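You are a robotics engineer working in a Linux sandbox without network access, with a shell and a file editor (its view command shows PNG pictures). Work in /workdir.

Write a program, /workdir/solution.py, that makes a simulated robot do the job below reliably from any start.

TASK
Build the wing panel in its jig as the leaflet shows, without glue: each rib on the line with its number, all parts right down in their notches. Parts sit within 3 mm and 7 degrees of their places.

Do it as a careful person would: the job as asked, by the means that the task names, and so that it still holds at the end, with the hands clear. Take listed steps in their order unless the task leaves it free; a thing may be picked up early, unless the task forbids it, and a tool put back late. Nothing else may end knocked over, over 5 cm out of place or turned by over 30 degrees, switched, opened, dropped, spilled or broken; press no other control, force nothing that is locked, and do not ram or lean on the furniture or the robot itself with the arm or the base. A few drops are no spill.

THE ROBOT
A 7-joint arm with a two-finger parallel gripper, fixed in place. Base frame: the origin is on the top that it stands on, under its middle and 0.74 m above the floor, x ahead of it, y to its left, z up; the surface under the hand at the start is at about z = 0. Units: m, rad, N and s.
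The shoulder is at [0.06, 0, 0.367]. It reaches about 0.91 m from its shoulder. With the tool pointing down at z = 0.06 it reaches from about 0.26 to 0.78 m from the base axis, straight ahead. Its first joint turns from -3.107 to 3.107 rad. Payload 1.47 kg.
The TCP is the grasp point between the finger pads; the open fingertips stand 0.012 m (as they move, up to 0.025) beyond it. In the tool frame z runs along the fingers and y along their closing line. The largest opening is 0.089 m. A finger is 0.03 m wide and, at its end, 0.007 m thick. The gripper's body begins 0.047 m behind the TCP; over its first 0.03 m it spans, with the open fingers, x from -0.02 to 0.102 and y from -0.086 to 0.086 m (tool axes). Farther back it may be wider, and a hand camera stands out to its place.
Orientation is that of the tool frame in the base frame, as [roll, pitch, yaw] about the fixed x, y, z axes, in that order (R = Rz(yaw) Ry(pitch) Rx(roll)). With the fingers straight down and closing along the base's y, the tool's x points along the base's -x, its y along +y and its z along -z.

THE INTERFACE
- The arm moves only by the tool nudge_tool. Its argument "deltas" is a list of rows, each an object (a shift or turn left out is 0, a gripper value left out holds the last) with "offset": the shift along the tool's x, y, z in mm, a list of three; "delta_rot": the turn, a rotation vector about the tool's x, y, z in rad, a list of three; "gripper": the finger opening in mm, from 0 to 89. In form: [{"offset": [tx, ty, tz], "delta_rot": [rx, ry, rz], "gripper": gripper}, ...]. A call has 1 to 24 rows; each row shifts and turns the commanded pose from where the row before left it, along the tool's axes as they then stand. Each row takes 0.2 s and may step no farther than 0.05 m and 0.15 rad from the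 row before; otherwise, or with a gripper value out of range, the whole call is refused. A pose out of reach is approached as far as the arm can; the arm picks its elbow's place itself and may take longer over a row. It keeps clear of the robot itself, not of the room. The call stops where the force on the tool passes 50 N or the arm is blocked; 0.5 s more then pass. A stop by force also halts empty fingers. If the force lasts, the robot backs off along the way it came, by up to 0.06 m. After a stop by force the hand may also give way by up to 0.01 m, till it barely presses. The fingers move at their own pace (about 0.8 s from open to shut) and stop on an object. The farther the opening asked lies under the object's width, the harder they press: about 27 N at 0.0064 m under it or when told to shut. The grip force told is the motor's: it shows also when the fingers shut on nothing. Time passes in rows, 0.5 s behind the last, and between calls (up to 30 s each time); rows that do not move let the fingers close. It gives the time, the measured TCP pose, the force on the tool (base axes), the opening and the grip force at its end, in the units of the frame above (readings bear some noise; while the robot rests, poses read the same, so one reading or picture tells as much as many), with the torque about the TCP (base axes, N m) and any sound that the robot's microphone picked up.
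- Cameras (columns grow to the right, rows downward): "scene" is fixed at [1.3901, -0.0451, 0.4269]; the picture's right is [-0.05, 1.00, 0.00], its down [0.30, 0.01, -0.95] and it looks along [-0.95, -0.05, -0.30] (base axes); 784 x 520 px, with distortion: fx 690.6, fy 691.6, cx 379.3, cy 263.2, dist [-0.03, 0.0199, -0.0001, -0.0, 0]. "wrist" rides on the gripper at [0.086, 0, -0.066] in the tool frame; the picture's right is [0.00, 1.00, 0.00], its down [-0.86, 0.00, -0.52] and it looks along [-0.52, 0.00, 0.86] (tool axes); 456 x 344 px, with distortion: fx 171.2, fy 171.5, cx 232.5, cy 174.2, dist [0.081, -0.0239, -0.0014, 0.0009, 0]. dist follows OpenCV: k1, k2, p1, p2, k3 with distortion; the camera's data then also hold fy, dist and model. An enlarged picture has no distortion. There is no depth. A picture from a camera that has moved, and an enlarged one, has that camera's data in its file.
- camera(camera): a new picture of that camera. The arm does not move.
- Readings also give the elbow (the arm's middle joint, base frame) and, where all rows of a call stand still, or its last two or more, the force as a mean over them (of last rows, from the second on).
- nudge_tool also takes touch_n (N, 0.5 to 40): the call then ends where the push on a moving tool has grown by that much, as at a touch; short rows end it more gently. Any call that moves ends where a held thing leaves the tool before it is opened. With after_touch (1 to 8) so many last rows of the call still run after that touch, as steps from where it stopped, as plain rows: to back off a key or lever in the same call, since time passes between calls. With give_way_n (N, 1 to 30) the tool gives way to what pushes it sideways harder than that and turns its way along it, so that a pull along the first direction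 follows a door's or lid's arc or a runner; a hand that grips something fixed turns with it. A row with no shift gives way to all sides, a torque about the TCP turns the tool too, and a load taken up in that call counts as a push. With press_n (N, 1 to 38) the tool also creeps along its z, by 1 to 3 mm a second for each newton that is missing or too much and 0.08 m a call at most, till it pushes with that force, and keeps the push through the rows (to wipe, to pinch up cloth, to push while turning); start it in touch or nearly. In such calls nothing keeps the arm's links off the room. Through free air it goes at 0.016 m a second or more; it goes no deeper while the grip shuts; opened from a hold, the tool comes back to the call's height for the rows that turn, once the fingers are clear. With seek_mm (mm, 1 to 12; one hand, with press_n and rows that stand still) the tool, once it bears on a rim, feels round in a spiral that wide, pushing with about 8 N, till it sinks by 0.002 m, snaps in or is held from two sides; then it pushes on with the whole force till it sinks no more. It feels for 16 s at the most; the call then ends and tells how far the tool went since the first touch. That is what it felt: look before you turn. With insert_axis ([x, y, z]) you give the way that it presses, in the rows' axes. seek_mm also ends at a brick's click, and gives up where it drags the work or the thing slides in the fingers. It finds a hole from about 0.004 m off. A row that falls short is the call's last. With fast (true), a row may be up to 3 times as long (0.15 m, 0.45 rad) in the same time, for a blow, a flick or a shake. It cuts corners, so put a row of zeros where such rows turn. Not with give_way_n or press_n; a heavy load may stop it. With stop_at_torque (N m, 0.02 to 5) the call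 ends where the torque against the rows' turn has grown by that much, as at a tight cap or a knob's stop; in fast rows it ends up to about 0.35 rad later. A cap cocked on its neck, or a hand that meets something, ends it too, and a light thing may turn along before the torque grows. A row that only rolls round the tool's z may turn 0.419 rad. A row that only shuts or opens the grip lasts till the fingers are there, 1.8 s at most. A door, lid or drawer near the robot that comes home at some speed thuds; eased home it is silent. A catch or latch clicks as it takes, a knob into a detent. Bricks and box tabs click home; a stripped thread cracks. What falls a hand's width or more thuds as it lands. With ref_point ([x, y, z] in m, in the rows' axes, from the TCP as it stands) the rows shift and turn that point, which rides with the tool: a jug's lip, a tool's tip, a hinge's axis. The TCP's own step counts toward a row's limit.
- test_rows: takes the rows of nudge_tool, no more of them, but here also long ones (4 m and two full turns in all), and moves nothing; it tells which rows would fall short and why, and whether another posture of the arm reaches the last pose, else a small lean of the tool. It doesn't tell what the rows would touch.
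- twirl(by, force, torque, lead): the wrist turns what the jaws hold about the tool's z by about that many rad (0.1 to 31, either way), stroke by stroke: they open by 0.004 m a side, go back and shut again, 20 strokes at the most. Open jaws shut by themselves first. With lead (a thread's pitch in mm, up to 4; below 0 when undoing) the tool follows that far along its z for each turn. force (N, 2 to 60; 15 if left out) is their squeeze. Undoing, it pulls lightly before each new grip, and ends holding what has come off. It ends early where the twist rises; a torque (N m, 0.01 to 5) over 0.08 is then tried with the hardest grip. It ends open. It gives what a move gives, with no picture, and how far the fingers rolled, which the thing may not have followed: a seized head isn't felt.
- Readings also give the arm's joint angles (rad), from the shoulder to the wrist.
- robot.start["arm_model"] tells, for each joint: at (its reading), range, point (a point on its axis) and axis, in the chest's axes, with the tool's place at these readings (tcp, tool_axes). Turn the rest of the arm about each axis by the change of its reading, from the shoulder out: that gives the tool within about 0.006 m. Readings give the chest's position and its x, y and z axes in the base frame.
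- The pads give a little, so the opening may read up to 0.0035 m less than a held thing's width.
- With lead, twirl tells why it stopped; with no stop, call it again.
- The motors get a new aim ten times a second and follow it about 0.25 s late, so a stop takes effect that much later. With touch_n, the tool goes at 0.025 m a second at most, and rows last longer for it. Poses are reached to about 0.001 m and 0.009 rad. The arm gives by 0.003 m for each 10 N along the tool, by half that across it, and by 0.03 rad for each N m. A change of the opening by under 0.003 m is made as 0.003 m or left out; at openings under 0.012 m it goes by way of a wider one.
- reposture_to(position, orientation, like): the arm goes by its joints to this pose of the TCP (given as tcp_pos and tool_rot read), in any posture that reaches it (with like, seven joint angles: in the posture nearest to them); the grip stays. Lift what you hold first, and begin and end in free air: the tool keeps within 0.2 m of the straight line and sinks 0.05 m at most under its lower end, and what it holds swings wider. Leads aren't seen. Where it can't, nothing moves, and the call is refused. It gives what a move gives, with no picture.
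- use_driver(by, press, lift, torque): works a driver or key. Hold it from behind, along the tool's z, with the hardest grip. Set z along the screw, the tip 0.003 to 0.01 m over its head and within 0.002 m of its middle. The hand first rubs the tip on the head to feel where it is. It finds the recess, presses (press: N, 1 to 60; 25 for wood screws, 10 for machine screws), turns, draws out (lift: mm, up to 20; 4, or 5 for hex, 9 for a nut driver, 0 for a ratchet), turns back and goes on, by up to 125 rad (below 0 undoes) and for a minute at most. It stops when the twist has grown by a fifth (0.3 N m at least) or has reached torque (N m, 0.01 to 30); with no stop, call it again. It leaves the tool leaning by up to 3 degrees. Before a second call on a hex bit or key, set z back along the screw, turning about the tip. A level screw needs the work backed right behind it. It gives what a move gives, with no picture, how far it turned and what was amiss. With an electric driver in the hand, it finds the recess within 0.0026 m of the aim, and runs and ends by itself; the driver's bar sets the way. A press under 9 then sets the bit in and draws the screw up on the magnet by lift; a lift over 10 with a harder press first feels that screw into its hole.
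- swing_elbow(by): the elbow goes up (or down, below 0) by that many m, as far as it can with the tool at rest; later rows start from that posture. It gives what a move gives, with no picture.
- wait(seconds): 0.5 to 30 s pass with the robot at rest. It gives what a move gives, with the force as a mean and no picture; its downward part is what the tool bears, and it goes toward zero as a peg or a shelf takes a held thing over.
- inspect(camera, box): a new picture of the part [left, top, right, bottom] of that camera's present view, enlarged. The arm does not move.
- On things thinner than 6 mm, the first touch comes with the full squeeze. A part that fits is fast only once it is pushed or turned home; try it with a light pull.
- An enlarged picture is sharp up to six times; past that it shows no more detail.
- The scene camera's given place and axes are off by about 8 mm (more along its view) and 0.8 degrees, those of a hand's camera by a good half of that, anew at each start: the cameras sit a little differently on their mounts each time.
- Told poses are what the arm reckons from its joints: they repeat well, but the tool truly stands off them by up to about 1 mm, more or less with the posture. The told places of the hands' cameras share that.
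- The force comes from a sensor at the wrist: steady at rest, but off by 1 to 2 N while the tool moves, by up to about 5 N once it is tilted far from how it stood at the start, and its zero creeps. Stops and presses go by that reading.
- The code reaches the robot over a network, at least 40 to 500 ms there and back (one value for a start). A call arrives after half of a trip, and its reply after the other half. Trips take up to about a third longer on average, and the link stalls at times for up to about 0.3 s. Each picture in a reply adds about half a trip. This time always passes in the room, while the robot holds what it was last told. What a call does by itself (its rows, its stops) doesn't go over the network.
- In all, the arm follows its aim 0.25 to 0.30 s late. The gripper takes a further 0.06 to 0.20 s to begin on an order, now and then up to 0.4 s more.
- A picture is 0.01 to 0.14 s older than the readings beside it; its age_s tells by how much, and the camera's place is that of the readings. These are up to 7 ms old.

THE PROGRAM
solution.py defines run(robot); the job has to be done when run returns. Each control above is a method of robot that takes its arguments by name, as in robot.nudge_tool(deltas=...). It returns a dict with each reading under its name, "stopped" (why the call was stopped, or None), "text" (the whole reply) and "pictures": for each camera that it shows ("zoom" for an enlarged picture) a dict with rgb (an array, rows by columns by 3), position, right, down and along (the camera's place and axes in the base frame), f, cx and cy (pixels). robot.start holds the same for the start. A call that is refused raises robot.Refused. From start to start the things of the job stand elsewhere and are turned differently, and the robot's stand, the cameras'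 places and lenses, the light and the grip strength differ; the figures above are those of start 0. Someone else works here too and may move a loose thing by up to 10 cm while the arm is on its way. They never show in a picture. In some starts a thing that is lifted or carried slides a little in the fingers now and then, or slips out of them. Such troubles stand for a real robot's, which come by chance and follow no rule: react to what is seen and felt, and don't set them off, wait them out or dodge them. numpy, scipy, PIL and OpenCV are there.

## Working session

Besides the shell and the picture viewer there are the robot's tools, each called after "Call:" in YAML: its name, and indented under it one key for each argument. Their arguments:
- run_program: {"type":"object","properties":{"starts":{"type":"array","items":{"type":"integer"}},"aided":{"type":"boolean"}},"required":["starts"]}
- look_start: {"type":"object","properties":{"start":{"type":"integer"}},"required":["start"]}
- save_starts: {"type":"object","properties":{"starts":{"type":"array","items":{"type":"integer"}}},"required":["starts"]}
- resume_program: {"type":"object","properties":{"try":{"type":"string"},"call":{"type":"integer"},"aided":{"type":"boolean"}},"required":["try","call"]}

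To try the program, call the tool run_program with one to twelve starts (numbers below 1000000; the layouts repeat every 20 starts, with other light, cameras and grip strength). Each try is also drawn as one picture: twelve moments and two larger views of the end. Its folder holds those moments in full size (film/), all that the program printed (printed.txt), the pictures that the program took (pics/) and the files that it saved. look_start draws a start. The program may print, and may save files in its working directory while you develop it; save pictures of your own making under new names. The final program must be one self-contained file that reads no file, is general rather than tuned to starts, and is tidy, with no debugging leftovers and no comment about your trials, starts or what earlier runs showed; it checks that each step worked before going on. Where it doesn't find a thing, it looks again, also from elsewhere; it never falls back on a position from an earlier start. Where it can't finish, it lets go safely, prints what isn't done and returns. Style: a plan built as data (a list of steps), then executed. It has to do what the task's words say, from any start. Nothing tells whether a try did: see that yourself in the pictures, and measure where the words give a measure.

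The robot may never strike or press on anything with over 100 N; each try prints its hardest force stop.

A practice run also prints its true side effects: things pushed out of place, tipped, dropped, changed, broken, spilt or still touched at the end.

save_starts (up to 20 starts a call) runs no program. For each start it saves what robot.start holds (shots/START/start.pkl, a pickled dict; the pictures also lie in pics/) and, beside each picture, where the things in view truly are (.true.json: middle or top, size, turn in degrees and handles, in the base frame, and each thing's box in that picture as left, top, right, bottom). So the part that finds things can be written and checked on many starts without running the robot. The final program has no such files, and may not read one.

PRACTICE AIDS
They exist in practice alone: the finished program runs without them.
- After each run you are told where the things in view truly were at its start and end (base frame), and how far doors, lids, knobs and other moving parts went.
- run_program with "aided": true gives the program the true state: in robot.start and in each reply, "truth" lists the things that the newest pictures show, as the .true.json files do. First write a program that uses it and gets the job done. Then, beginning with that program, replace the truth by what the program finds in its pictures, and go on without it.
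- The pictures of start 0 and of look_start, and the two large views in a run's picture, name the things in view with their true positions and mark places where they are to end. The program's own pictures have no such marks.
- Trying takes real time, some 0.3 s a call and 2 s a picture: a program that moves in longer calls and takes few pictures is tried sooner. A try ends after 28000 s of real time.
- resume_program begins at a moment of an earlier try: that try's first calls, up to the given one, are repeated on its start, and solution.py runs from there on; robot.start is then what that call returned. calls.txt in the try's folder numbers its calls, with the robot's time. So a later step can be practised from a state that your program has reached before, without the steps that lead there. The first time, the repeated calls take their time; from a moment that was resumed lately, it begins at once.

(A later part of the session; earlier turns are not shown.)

```bash
cd /workdir && ls && cat mk.sh && wc -l src/*.py && cat src/a_geom.py
```

```text
body.py
cal0.py
cal1.py
cal2.py
dev.py
lib0.py
mk.sh
mont.py
off.py
pics
runs
shots
sol_dev.py
solution.py
src
start0
t.py
t1.py
t2.py
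t3.py
t4.py
t5.py
tmp
cd /workdir; cat src/[a-z]_*.py src/dev_log.py > solution.py; python3 -c "import solution"
  249 src/a_geom.py
  253 src/b_vision.py
  139 src/c_arm.py
   28 src/d_cal.py
   32 src/dev_collect.py
   38 src/dev_log.py
  106 src/e_find.py
  345 src/f_task.py
 1190 total
"""Builds the wing panel in its jig.

Lengths are in metres, save the drawings of the jig and the parts, which are in
millimetres. Poses are 4 x 4 matrices. The jig's frame lies on the plan, in the
middle of the spar's line: x runs from rib 1 to rib 8, y toward the trailing
edge, z up. Every part has x along its length and z = 0 at its underside.
"""
import functools
import itertools

import cv2
import numpy as np
from scipy import ndimage
from scipy.spatial import ConvexHull
from scipy.spatial.transform import Rotation

MM = 0.001


# ---------------------------------------------------------------- poses

def frame(position=(0, 0, 0), turn=(0, 0, 0)):
    """The pose with this position and this rotation vector."""
    pose = np.eye(4)
    pose[:3, :3] = Rotation.from_rotvec(turn).as_matrix()
    pose[:3, 3] = position
    return pose


def inverse(pose):
    return np.linalg.inv(pose)


def carry(pose, points):
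    """Points given in a pose's frame, in the frame that the pose is given in."""
    return np.asarray(points, float) @ pose[:3, :3].T + pose[:3, 3]


def step_between(start, end):
    """Shift and rotation vector from one pose to another, in the first one's axes."""
    step = inverse(start) @ end
    return np.r_[step[:3, 3], Rotation.from_matrix(step[:3, :3]).as_rotvec()]


def stepped(pose, step):
    return pose @ frame(step[:3], step[3:])


def raised(pose, height):
    return frame((0, 0, height)) @ pose


def heading_of(pose):
    return np.arctan2(pose[1, 0], pose[0, 0])


def wrapped(angle):
    return (angle + np.pi) % (2 * np.pi) - np.pi


def unit(vectors):
    return vectors / np.maximum(np.linalg.norm(vectors, axis=-1, keepdims=True), 1e-12)


def pointing_down(position, heading):
    """The tool's pose with the fingers straight down and its x along the heading."""
    return frame(position, (0, 0, heading)) @ frame(turn=(np.pi, 0, 0))


# ---------------------------------------------------------------- shapes

class Shape:
    """A union of convex solids, each given by its corners in millimetres."""

    def __init__(self, solids, colour=None):
        self.colour = colour
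        self.solids = [np.asarray(corners, float) * MM for corners in solids]
        self.corners = np.vstack(self.solids)
        hulls = [ConvexHull(corners) for corners in self.solids]
        faces = [np.unique(hull.equations.round(7), axis=0) for hull in hulls]
        most = max(map(len, faces))
        self.planes = np.array([np.resize(planes, (most, 4)) for planes in faces])
        if colour:
            self.sample_edges(hulls)

    def sample_edges(self, hulls):
        """Points along the outer edges, with each one's direction and two face normals."""
        samples = []
        for hull in hulls:
            for i, neighbours in enumerate(hull.neighbors):
                for j in neighbours[neighbours > i]:
                    normals = hull.equations[[i, j], :3]
                    if normals[0] @ normals[1] > 0.9999:
                        continue
                    a, b = hull.points[np.intersect1d(hull.simplices[i], hull.simplices[j])]
                    length = np.linalg.norm(b - a)
                    if length < 2.5 * MM:
                        continue
                    count = int(max(2.2 * np.sqrt(length / MM), length / (5 * MM)))
                    for share in (np.arange(count) + 1) / (count + 1):
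                        samples.append((a + share * (b - a), (b - a) / length, *normals))
        samples = np.array(samples)
        exposed = np.ones(len(samples), bool)
        for own, other in ((2, 3), (3, 2)):
            normal = samples[:, own]
            inward = unit(normal * np.sum(normal * samples[:, other], 1, keepdims=True)
                          - samples[:, other])
            exposed &= ~self.holds(samples[:, 0] + (0.2 * inward + 0.05 * normal) * MM)
        samples = samples[exposed]
        self.points, self.tangents, self.normals = samples[:, 0], samples[:, 1], samples[:, 2:]

    def heights(self, points):
        """How far each point lies outside each face of each solid."""
        return np.einsum('ni,spi->nsp', points, self.planes[..., :3]) + self.planes[..., 3]

    def holds(self, points, margin=0.0):
        return (self.heights(points).max(2) < margin).any(1)

    def cuts(self, starts, ends):
        """Which of the segments pass through the shape."""
        first, last = self.heights(starts), self.heights(ends)
        with np.errstate(divide='ignore', invalid='ignore'):
            share = first / (first - last)
        enter = np.where(last < first, share, 0).max(2)
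        leave = np.where(last > first, share, 1).min(2)
        beside = ((first > 0) & (last > 0)).any(2)
        return ((enter < leave) & ~beside).any(1)


def box(xs, ys, zs):
    return list(itertools.product(xs, ys, zs))


# ---------------------------------------------------------------- the kit

RIB_LINES = (np.arange(8) - 3.5) * 42
HALF_SPAN = 161
LEADING_LINE = -42.5
TRAILING_LINE = 94.7
SWEEP = np.arctan(-0.1396)
TOP_SPAR_HEIGHT = 17
PLAN_HEIGHT = 12 * MM
TEETH = list(zip(np.r_[-HALF_SPAN, RIB_LINES + 2.45], np.r_[RIB_LINES - 2.45, HALF_SPAN]))


def tooth(span, ys, tops):
    """The wood between two notches of an edge strip; its upper corners are eased."""
    return [corner for y, top in zip(ys, tops) for x, ease in zip(span, (1.5, -1.5))
            for corner in ((x, y, 0), (x, y, top - 1.5), (x + ease, y, top))]


def leading_edge():
    nose = [(-6.5, 0), (0.5, 0), (0.5, 14), (-2.5, 13), (-5.2, 11), (-6.5, 8)]
    body = [(x, y, z) for x in (-HALF_SPAN, HALF_SPAN) for y, z in nose]
    return Shape([body] + [tooth(span, (0.5, 6.5), (14, 14)) for span in TEETH], 'wood')


def trailing_edge():
    body = [(x, y, z) for x in (-HALF_SPAN, HALF_SPAN)
            for y, top in ((-0.5, 11), (6.5, 9.5)) for z in (0, top)]
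    solids = [body] + [tooth(span, (-6.5, -0.5), (11, 11)) for span in TEETH]
    sweep_back = np.array([[1, 0, 0], [np.tan(SWEEP), 1, 0], [0, 0, 1]])
    to_own_axes = frame(turn=(0, 0, -SWEEP))[:3, :3] @ sweep_back
    return Shape([np.array(solid) @ to_own_axes.T for solid in solids], 'wood')


def spar():
    return Shape([box((-HALF_SPAN, HALF_SPAN), (-4, 4), (0, 8))], 'wood')


def rib(number):
    """x runs from the spar notches toward the nose."""
    tail = -78.2 - (7 - number) * 5.86
    front = [(4.4, 1.3), (5.7, 0), (40.1, 0), (41.4, 1.3), (41.4, 13.5), (32.3, 18.8),
             (19.7, 23.4), (5.9, 25), (4.4, 23.5)]
    web = [(-4.4, 8.2), (4.4, 8.2), (4.4, 17), (-4.4, 17)]
    rear = [(-4.4, 1.3), (-5.7, 0), (tail + 1.3, 0), (tail, 1.3), (tail, 11.2),
            (tail * 2 / 3, 18.2), (tail * 0.3, 23.5), (-5.9, 25), (-4.4, 23.5)]
    return Shape([[(x, y, z) for x, z in outline for y in (-2, 2)]
                  for outline in (front, web, rear)], 'wood')


def jig_blocks():
    """The red blocks that hold the strips; the side toward the strip is eased."""
    def block(place, turn, half_length, width, height):
        section = [(0, 0), (width, 0), (width, height), (2, height), (0, height - 2)]
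        corners = [(x, y, z) for x in (-half_length, half_length) for y, z in section]
        return carry(frame((*place, 0), (0, 0, turn)), corners)

    blocks = []
    for line, half, sweep in ((LEADING_LINE, 6.5, 0), (0, 4, 0), (TRAILING_LINE, 6.5, SWEEP)):
        for end in (-1, 1):
            for side in (-1, 1):
                place = (126 * end, line + 126 * end * np.tan(sweep) + side * (half + 0.45))
                blocks.append(block(place, sweep + (side < 0) * np.pi, 7, 6, 5))
            place = (161.5 * end, line + 165 * end * np.tan(sweep))
            blocks.append(block(place, -end * np.pi / 2, half, 7, 6))
    return Shape(blocks, 'red')


BLOCKS = jig_blocks()
LINES = Shape([box((x - 1, x + 1), (-36, TRAILING_LINE - 6.5 + x * np.tan(SWEEP)), (-0.02, 0))
               for x in RIB_LINES], 'blue')
RIM = Shape([box(xs, ys, (-12, -0.1)) for xs, ys in (
    ((-185, 185), (-59, -52)), ((-185, 185), (127.5, 134)),
    ((-185, -178), (-59, 134)), ((178, 185), (-59, 134)))], 'wood')


def fingertip_depth(opening):
    """How far the fingertips stand beyond the TCP; they swing out as they close."""
    return np.sqrt(0.055 ** 2 - (opening / 2 - 0.009) ** 2) - 0.030


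@functools.lru_cache(maxsize=32)
def hand(opening):
    """The gripper in the tool's frame."""
    pad, tip = opening / 2 / MM, fingertip_depth(opening) / MM
    solids = [box((-45, 45), (-65, 65), (-150, -47))]
    for side in (-1, 1):
        solids += [box((-15, 15), (side * pad, side * (pad + 7)), (tip - 15, tip)),
                   box((-15, 15), (side * pad, side * (pad + 14)), (tip - 50, tip - 15)),
                   [(x, side * y, z) for x in (-18, 18) for y, z in
                    ((pad, tip - 42), (pad + 22, tip - 42), (pad + 55, -50), (0, -50))]]
    return Shape(solids)


class Part:
    """A part of the kit: its shape, its seat in the jig, and where it was last seen."""

    def __init__(self, name, shape, seat):
        self.name, self.shape, self.seat = name, shape, seat
        self.low, self.high = shape.corners.min(0), shape.corners.max(0)
        self.length = self.high[0] - self.low[0]
        self.middle = (self.low + self.high) / 2
        self.width = self.high[1] - self.low[1]
        self.is_rib, self.is_spar = 'rib' in name, 'spar' in name
        self.pose = None
        self.done = False


def kit():
    """The parts, in the order in which the leaflet builds them."""
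    spruce = spar()
    return [Part('leading edge', leading_edge(), frame((0, LEADING_LINE * MM, 0))),
            Part('lower spar', spruce, frame()),
            Part('trailing edge', trailing_edge(), frame((0, TRAILING_LINE * MM, 0), (0, 0, SWEEP))),
            *(Part(f'rib {i + 1}', rib(i + 1), frame((x * MM, 0, 0), (0, 0, -np.pi / 2)))
              for i, x in enumerate(RIB_LINES)),
            Part('top spar', spruce, frame((0, 0, TOP_SPAR_HEIGHT * MM)))]
```

```bash
cd /workdir && cat src/c_arm.py src/f_task.py
```

```text
# ---------------------------------------------------------------- the arm

SHOULDER = np.array([0.06, 0, 0.367])
WRIST_OFFSET = (0.247, 0.076)       # of the wrist from the TCP: along the tool and across it
STRETCH = (0.155, 0.642)            # the usable distances from the shoulder to the wrist


class Trouble(Exception):
    """Something did not go as planned; the step may be tried again."""


def in_reach(pose):
    arm = pose[:3, 3] - SHOULDER
    along = arm @ pose[:3, 2]
    across = np.sqrt(max(arm @ arm - along ** 2, 0))
    return STRETCH[0] <= np.hypot(along - WRIST_OFFSET[0], across - WRIST_OFFSET[1]) <= STRETCH[1]


def bearing_of(position):
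    return np.arctan2(position[1] - SHOULDER[1], position[0] - SHOULDER[0])


def leaned_into_reach(pose):
    """The pose, leaned toward or away from the robot as little as brings it into reach."""
    bearing = bearing_of(pose[:3, 3])
    axis = pose[:3, :3].T @ (np.sin(bearing), -np.cos(bearing), 0)
    for lean in sorted(np.arange(-60, 61) / 100, key=abs):
        if in_reach(pose @ frame(turn=axis * lean)):
            return pose @ frame(turn=axis * lean)
    return pose


def drawn_into_reach(pose):
    """The pose, shifted toward or away from the robot as little as brings it into easy reach."""
    bearing = bearing_of(pose[:3, 3])
    for shift in sorted(np.arange(-80, 81) / 200, key=abs):
        shifted = frame((shift * np.cos(bearing), shift * np.sin(bearing), 0)) @ pose
        if in_reach(shifted) and np.linalg.norm((shifted[:3, 3] - SHOULDER)[:2]) > 0.26:
            return shifted
    return pose


def way_between(start, end):
    """Poses along a straight line; the hand turns the way round that its last joint allows."""
    ends = []
    for pose in (start, end):
        bearing = bearing_of(pose[:3, 3])
        heading = bearing + wrapped(heading_of(pose) - bearing)
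        lean = step_between(pointing_down(pose[:3, 3], heading), pose)[3:]
        ends.append(np.r_[pose[:3, 3], heading, lean])
    change = ends[1] - ends[0]
    count = int(max(np.linalg.norm(change[:3]) / 0.04, np.linalg.norm(change[3:]) / 0.13)) + 1
    stops = (ends[0] + change * i / count for i in range(1, count))
    return [leaned_into_reach(pointing_down(stop[:3], stop[3]) @ frame(turn=stop[4:]))
            for stop in stops] + [end]


class Arm:
    """Moves the tool by poses, and takes pictures."""

    def __init__(self, robot):
        self.robot = robot
        self.note(robot.start)
        self.aim = self.at          # the pose that the next row starts from
        pictures = robot.start['pictures']
        self.wrist, self.scene = (Camera(name, pictures[name]) for name in ('wrist', 'scene'))
        self.wrist_on_tool = inverse(self.at) @ told_pose(pictures['wrist'])

    def note(self, reply):
        self.at = frame(reply['tcp_pos'], Rotation.from_euler('xyz', reply['tool_rot']).as_rotvec())
        self.opening = reply['opening']
        self.force = np.array(reply['wrist_force'])
        self.joints = reply['joint angles']
        self.stopped = reply['stopped']

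    def follow(self, poses, opening=None, stride=0.045, **options):
        """Goes through the poses. Tells whether it got through without being stopped."""
        rows = []
        for pose in poses:
            step = step_between(self.aim, pose)
            count = int(max(np.linalg.norm(step[:3]) / stride, np.linalg.norm(step[3:]) / 0.145)) + 1
            for i in range(count):
                turned = Rotation.from_rotvec(step[3:] * i / count).inv().apply(step[:3])
                rows.append({'offset': (turned / count / MM).tolist(),
                             'delta_rot': (step[3:] / count).tolist()})
            self.aim = pose
        if opening is not None:
            rows[0]['gripper'] = opening / MM
        for first in range(0, len(rows), 24):
            self.note(self.robot.nudge_tool(deltas=rows[first:first + 24], **options))
            if self.stopped:
                self.aim = self.at
                return False
        return True

    def go(self, *poses, opening=None):
        """Moves through free air, and makes sure that it has arrived."""
        for _ in range(3):
            stops = [self.aim, *poses]
            way = [pose for pair in zip(stops, stops[1:]) for pose in way_between(*pair)]
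            if not self.follow(way, opening):
                raise Trouble(self.stopped)
            miss = step_between(self.at, self.aim)
            if np.linalg.norm(miss[:3]) < 2.5 * MM and np.linalg.norm(miss[3:]) < 0.02:
                return
            self.aim, poses = self.at, poses[-1:]
        raise Trouble('the arm did not get where it was sent')

    def lifted_to(self, height):
        """The present pose, or that above it at the height if that is higher."""
        return leaned_into_reach(raised(self.aim, max(height - self.aim[2, 3], 0)))

    def travel(self, pose, height, opening=None):
        """Goes up to at least that height, across, and down to the pose."""
        height = max(height, pose[2, 3])
        self.go(self.lifted_to(height), leaned_into_reach(raised(pose, height - pose[2, 3])), pose,
                opening=opening)

    def grip(self, opening):
        self.follow([self.aim], opening)

    def raise_elbow(self, position, heading):
        """Goes to a pose in free air, in the plain posture with the elbow straight up."""
        bearing = bearing_of(position)
        like = [bearing, 0, 0, 2, 0, 1, wrapped(bearing - heading)]
        self.note(self.robot.reposture_to(position=list(position), orientation=[np.pi, 0, heading],
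                                          like=like))
        self.aim = self.at

    def shoot(self, camera, points=None):
        """A picture of the given points, enlarged as far as they allow."""
        part = [0, 0, *camera.lens['rgb'].shape[1::-1]]
        if points is not None:
            told = self.at @ self.wrist_on_tool if camera is self.wrist else told_pose(camera.lens)
            part = camera.box_round(told, points)
        picture = self.robot.inspect(camera=camera.name, box=part)['pictures']['zoom']
        return Shot(camera, picture, self.at, self.opening)


# ---------------------------------------------------------------- keeping track of things

LOOKING_HEIGHT = 0.16       # of the TCP
LEAFLET_LINE = 0.14         # beyond this y of the jig's frame the hand keeps high


def ends_of(part, pose):
    return carry(pose, [(x, *part.middle[1:]) for x in (part.low[0], part.high[0])])


def room_round(part, pose, margin=0.015):
    return carry(pose, box(*zip(part.low - margin, part.high + margin)))


def apart(part, pose, other):
    """How far the part's corners are, at the most, from where they are in another pose."""
    corners = part.shape.corners
    return np.linalg.norm(carry(pose, corners) - carry(other, corners), axis=1).max()


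class Bench:
    """Finds the jig and the parts, and remembers where they are."""

    def __init__(self, arm, parts):
        self.arm, self.parts = arm, parts
        self.jig = None
        self.scene_usable = False

    def known(self, but=None):
        """The shapes and poses of the wooden things whose places are known."""
        return [(RIM, self.jig)] + [(part.shape, part.pose) for part in self.parts
                                    if part.pose is not None and part is not but]

    def missing(self):
        return one_of_each([part for part in self.parts if part.pose is None])

    def seat_of(self, part):
        return self.jig @ part.seat

    def find_jig(self):
        arm = self.arm
        arm.go(arm.lifted_to(0.40))
        arm.raise_elbow((0.45, -0.08, 0.40), 0)
        for x, y in ((0.45, -0.15), (0.45, 0.15), (0.35, -0.35), (0.55, -0.3), (0.35, 0.35)):
            arm.go(drawn_into_reach(pointing_down((x, y, 0.38), 0)), opening=0)
            shot = arm.shoot(arm.wrist, box((x - 0.3, x + 0.23), (y - 0.3, y + 0.3), (0,)))
            self.jig = spot_jig(shot)
            if self.jig is not None:
                balance_white(shot, self.jig)
                return
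        raise Trouble('the jig is nowhere to be seen')

    def measure_jig(self):
        """Views the jig from several sides, for its pose and for the cameras' mounts."""
        arm, shots = self.arm, []
        board = carry(self.jig, np.array(box((-210, 210), (-85, 155), (0,))) * MM)
        for turn, distance, lean in ((0, 0.32, 0), (-1, 0.32, 0), (-1, 0.13, 0), (-0.5, 0.13, 0),
                                     (-0.5, 0.22, 0.4), (-0.5, 0.22, -0.4), (-0.5, 0.30, 0)):
            toward = pointing_down(carry(self.jig, (0, 0.02, 0)), heading_of(self.jig) + turn * np.pi)
            arm.go(drawn_into_reach(toward @ frame(turn=(lean, 0, 0)) @ frame((0, 0, -distance))))
            shots.append(arm.shoot(arm.wrist, board))
        jig, agreed = calibrate(shots, self.jig, [0.03, 0.03, MM, 0.001, 0.001, 0.05])
        if agreed < 0.6:
            raise Trouble('the views of the jig do not agree')
        self.jig = jig
        shot = arm.shoot(arm.scene, board)
        balance_white(shot, jig)
        agreed2 = calibrate([shot], jig, [1e-6] * 6)[1]
        self.scene_usable = agreed2 > 0.6
        log('jig', np.round(step_between(np.eye(4), self.jig), 4), round(agreed, 2), round(agreed2, 2))

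    def from_afar(self, points):
        """The scene camera's picture of the points, if it can be relied on."""
        return [self.arm.shoot(self.arm.scene, points)] if self.scene_usable else []

    def look_down(self, points, height=LOOKING_HEIGHT, aside=(0, 0, 0)):
        """Brings the hand camera over the points, with the hand turned away from the leaflet."""
        arm, forward = self.arm, -self.jig[:3, 1]
        depth = np.ptp(points @ forward)
        height = max(height, depth / 0.95 - 0.04)
        eye = (points.min(0) + points.max(0)) / 2 + aside
        eye = eye + forward * max(depth / 2 - 0.2 * (height + 0.04), 0)
        tcp = eye - forward * arm.wrist_on_tool[0, 3]
        pose = pointing_down((*tcp[:2], height), np.arctan2(forward[1], forward[0]))
        arm.travel(drawn_into_reach(pose), LOOKING_HEIGHT)

    def close_ups(self, ends):
        """Pictures of a strip from one side and from straight above; a long one in two halves."""
        along = unit((ends[1] - ends[0]) * (1, 1, 0))
        across = np.cross(along, (0, 0, 1))
        if abs(across @ self.jig[:3, 1]) > 0.7:
            across *= -np.sign(across @ self.jig[:3, 1])
        else:
            across *= np.sign(across @ (self.jig[:3, 3] - ends[0]))
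        pieces = np.linspace(*ends, 3 if np.linalg.norm(ends[1] - ends[0]) > 0.2 else 2)
        around = [np.array([end + 0.018 * a * along + 0.03 * b * across
                            for end in piece for a in (-1, 1) for b in (-1, 1)])
                  for piece in zip(pieces, pieces[1:])]
        shots = []
        for aside in (0.1, 0):
            self.look_down(np.vstack(around), aside=aside * across)
            shots += [self.arm.shoot(self.arm.wrist, points) for points in around]
        return shots

    def accounted_for(self, ends):
        """Whether a strip of wood is just a side of a part whose place is known."""
        points = np.linspace(*ends, 9)
        return any(shape.holds(carry(inverse(pose), points), 12 * MM).mean() > 0.75
                   for shape, pose in self.known()[1:])

    def search_round(self, x, y, height):
        """Finds the missing parts near a place in the jig's frame."""
        area = carry(self.jig, box((x - 0.24, x + 0.24), (y - 0.17, y + 0.17), (0,)))
        self.look_down(area, height)
        overview, shots = self.arm.shoot(self.arm.wrist, area), []
        for ends in strips(overview, self.known()):
            middle = carry(inverse(self.jig), ends.mean(0))
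            options = list(guesses(overview, ends, self.missing()))
            if (options and abs(middle[0] - x) < 0.18 and middle[1] < LEAFLET_LINE
                    and wholly_seen(overview, ends) and not self.accounted_for(ends)):
                if not shots or not all(wholly_seen(shot, ends) for shot in shots):
                    shots = self.close_ups(ends)
                part, pose, agreed = best_match(shots, options, self.known())
                log('  identify', np.round(ends.mean(0), 3), part.name, round(agreed, 2))
                if agreed > 0.65:
                    part.pose = upright_if_square(part, pose)

    def search(self, part):
        """Looks over the bench until the part is found, and notes the others on the way."""
        for shift, height in ((0, 0.30), (-0.12, 0.28), (0.1, 0.24)):
            for x, y in ((0, -0.09), (-0.28, -0.01), (0.28, -0.03)):
                if self.missing():
                    self.search_round(x, y + shift, height)
            if part.pose is not None:
                return
        raise Trouble(f'the {part.name} is nowhere to be seen')

    def refit(self, part, shots):
        """Refines the part's pose in new shots; forgets the pose if they do not show the part."""
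        pose, edges = fit(shots, [part.shape], part.pose, LOOSE, (5, 3, 1.5, 1, 1), self.known(but=part))
        agreed = agreement([found for found in edges if found.shot.camera is self.arm.wrist])
        log('  refit', part.name, [round(agreement([e]), 2) for e in edges], np.round(step_between(part.pose, pose) / MM, 1))
        part.pose = pose if agreed > 0.7 else None

    def locate(self, part):
        """Takes a fresh look at the part, wherever it has got to."""
        if part.pose is not None:
            shots = self.close_ups(ends_of(part, part.pose))
            if apart(part, part.pose, self.seat_of(part)) < 0.02:
                shots += self.from_afar(room_round(part, part.pose))
            self.refit(part, shots)
        if part.pose is None:
            self.search(part)


# ---------------------------------------------------------------- handling parts

SPARE = 14 * MM             # how much wider than a part the fingers open
HOVER = 0.04                # over a part or its seat
CARRYING_HEIGHT = 0.09      # of the TCP
RIB_GRIP = -25 * MM         # behind the spar notches
TOLERANCE = 2.2 * MM


def grasp_on(part, offset, way, pitch, lean):
    """The tool's pose in the part's frame, with the fingertips just above its underside."""
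    turned = frame(turn=(lean, 0, 0)) @ pointing_down((0, 0, 0), way) @ frame(turn=(0, pitch, 0))
    pads = carry(turned, (0, 0, fingertip_depth(part.width) - 8 * MM))
    lowest = carry(turned, hand(part.width + SPARE).corners)[:, 2].min()
    above_underside = (4 if part.is_rib else 2) * MM
    return frame((RIB_GRIP * part.is_rib + offset - pads[0], -pads[1], above_underside - lowest)) @ turned


def squared_up(part, held):
    """The part's pose in the tool's frame once the pads lie flat on its sides."""
    pads = np.array([0, 0, fingertip_depth(part.width) - 8 * MM])
    side = held[:3, 1] * np.sign(held[1, 1])
    turned = frame(pads, np.cross(side, (0, 1, 0))) @ frame(-pads) @ held
    return frame((0, -carry(turned, part.middle)[1], 0)) @ turned


class Builder:
    """Takes parts from where they lie and sets them into the jig."""

    def __init__(self, robot):
        self.arm = Arm(robot)
        self.parts = kit()
        self.bench = Bench(self.arm, self.parts)

    def fingers_fit(self, part, tool):
        """Whether the fingers, open or shut on the part, are clear of everything else."""
        bench, back = self.bench, inverse(tool)
        points = np.vstack([carry(back @ pose, shape.points)
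                            for shape, pose in bench.known(but=part) + [(BLOCKS, bench.jig)]])
        points = points[np.linalg.norm(points, axis=1) < 0.09]
        return not any(hand(opening).holds(points, 0.8 * MM).any()
                       for opening in (part.width, part.width + SPARE))

    def can_work_at(self, part, tool):
        return in_reach(tool) and in_reach(raised(tool, HOVER)) and self.fingers_fit(part, tool)

    def choose_grasp(self, part):
        """The plainest grasp that serves both for taking the part and for seating it."""
        offsets = np.arange(-10, 11) * 4 * MM if part.is_rib else np.arange(-40, 41) * 3 * MM
        pitches = np.arange(-3, 4) * 0.15 if part.is_rib else [0]
        leans = np.arange(-14, 15) * 0.02 if part.is_rib else [0]
        seat = self.bench.seat_of(part)

        def twist(way):
            return max(abs(wrapped(heading_of(pose) + way - bearing_of(pose[:3, 3])))
                       for pose in (part.pose, seat))

        twists = {way: 0.3 * twist(way) + 5 * (twist(way) > 2.9) for way in (0, np.pi)}
        options = sorted(itertools.product(offsets, twists, pitches, leans),
                         key=lambda o: 60 * abs(o[0]) + twists[o[1]] + abs(o[2]) + 10 * abs(o[3]))
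        for_taking = None
        for option in options:
            grasp = grasp_on(part, *option)
            if self.can_work_at(part, part.pose @ grasp):
                if self.can_work_at(part, seat @ inverse(squared_up(part, inverse(grasp)))):
                    log('  grasp', np.round(option, 3))
                    return grasp, option[3]
                for_taking = for_taking or (grasp, option[3])
        if for_taking is None:
            raise Trouble(f'the fingers cannot get at the {part.name}')
        return for_taking

    def pick(self, part):
        """Takes the part up; gives its pose in the tool's frame."""
        arm, bench = self.arm, self.bench
        if part.pose[2, 2] < 0.8:
            raise Trouble(f'the {part.name} lies on its side')
        grasp, lean = self.choose_grasp(part)
        take = part.pose @ grasp
        up = (part.pose @ frame(turn=(lean, 0, 0)))[:3, 2]
        above = leaned_into_reach(frame(up * HOVER) @ take)
        arm.travel(above, CARRYING_HEIGHT, opening=part.width + SPARE)
        shot = arm.shoot(arm.wrist, room_round(part, part.pose))
        seen, edges = fit([shot], [part.shape], part.pose, [3 * MM, 3 * MM, 0.3 * MM, 0.003, 0.003, 0.02],
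                          (3, 1.5, 1), bench.known(but=part))
        log('  hover', round(agreement(edges), 2), np.round(step_between(part.pose, seen) / MM, 1))
        if agreement(edges) < 0.6 or apart(part, seen, part.pose) > 2.5 * MM:
            raise Trouble(f'the {part.name} is no longer where it was')
        if not arm.follow([take], touch_n=8):
            raise Trouble(f'the fingers met something on their way to the {part.name}')
        arm.grip(0)
        held = squared_up(part, inverse(arm.at) @ part.pose)
        log('  shut', arm.opening, np.round(step_between(take, arm.at) / MM, 1), arm.force)
        part.pose = None
        if not self.holds(part):
            raise Trouble(f'the fingers did not close on the {part.name}')
        if not arm.follow([above], stride=0.008):
            raise Trouble(arm.stopped)
        log('  up', arm.opening, arm.force)
        return held

    def holds(self, part):
        return -3 * MM < self.arm.opening - part.width < 1.5 * MM

    def look_in_hand(self, part, held):
        """The part's pose in the tool's frame as the cameras see it now; it may have slid."""
        arm, bench = self.arm, self.bench
        shots = [arm.shoot(arm.wrist, carry(arm.at, box((0, 0.11), (-0.02, 0.02), (0.005,)))),
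                 *bench.from_afar(room_round(part, arm.at @ held))]
        pose, edges = fit(shots, [part.shape], arm.at @ held, [0.005, 0.5 * MM, 0.005, 0.005, 0.1, 0.005],
                          (6, 4, 2.5, 1.5, 1, 1), bench.known())
        log('  in hand', [round(agreement([e]), 2) for e in edges], np.round(step_between(arm.at @ held, pose) / MM, 1))
        seen = squared_up(part, inverse(arm.at) @ pose)
        return seen if apart(part, seen, held) > 2 * MM else held

    def bring(self, part, held, pose):
        """Carries the part to just over a pose; gives its pose in the tool's frame there."""
        arm = self.arm
        over = raised(pose @ inverse(held), HOVER)
        if not part.is_rib and abs(wrapped(heading_of(over) - heading_of(arm.aim))) > 0.5:
            open_space = (*carry(self.bench.jig, (0, -0.1, 0))[:2], CARRYING_HEIGHT)
            for turned in (arm.aim, over):
                arm.travel(pointing_down(open_space, heading_of(turned)), CARRYING_HEIGHT)
        arm.travel(over, CARRYING_HEIGHT)
        if not self.holds(part):
            raise Trouble(f'the {part.name} has slipped out of the fingers')
        return self.look_in_hand(part, held)

    def set_down(self, part, held, pose):
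        """Lowers the part to the pose, presses it lightly home and lets go."""
        arm = self.arm
        put = pose @ inverse(held)
        arm.go(raised(put, HOVER), raised(put, 0.019 if part.is_rib else 0.012))
        log('  over', np.round(step_between(arm.aim, arm.at) / MM, 1))
        if not arm.follow([raised(put, 1.5 * MM)], stride=0.003, touch_n=8):
            log('  JAM', np.round(step_between(put, arm.at) / MM, 1), arm.force)
            raise Trouble(f'the {part.name} met something on its way down')
        arm.follow([raised(put, -2 * MM)], stride=0.002)
        log('  seat', np.round(step_between(put, arm.at) / MM, 1), arm.force)
        arm.grip(part.width + SPARE)
        part.pose = pose
        arm.go(raised(arm.aim, HOVER))

    def is_seated(self, part):
        if part.pose is None:
            return False
        seat = self.bench.seat_of(part)
        if part.is_spar and part.pose[:3, 0] @ seat[:3, 0] < 0:
            part.pose = part.pose @ frame(turn=(0, 0, np.pi))
        log('  misfit', round(apart(part, part.pose, seat) / MM, 1))
        return apart(part, part.pose, seat) < TOLERANCE

    def install(self, part):
        arm, bench = self.arm, self.bench
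        log('  joints', arm.joints)
        if abs(arm.joints[2]) > 0.3:
            rest = (*carry(bench.jig, (0, -0.06, 0))[:2], 0.22)
            arm.travel(pointing_down(rest, heading_of(bench.jig) - np.pi / 2), 0.22)
            arm.raise_elbow(rest, heading_of(bench.jig) - np.pi / 2)
        bench.locate(part)
        if self.is_seated(part):
            return
        held = self.bring(part, self.pick(part), bench.seat_of(part))
        self.set_down(part, held, bench.seat_of(part))
        bench.locate(part)
        if not self.is_seated(part):
            raise Trouble(f'the {part.name} does not sit right')


def run(robot):
    b = Builder(robot)
    b.bench.find_jig()
    b.bench.measure_jig()
    for part in b.parts:
        for attempt in range(3):
            log(part.name)
            try:
                b.install(part)
                break
            except Trouble as trouble:
                log('TROUBLE', trouble)
                print(part.name, trouble)
                if b.holds(part):
                    return
                b.arm.go(b.arm.lifted_to(0.16))
        else:
            return
    b.arm.go(raised(b.arm.aim, 0.05))
```

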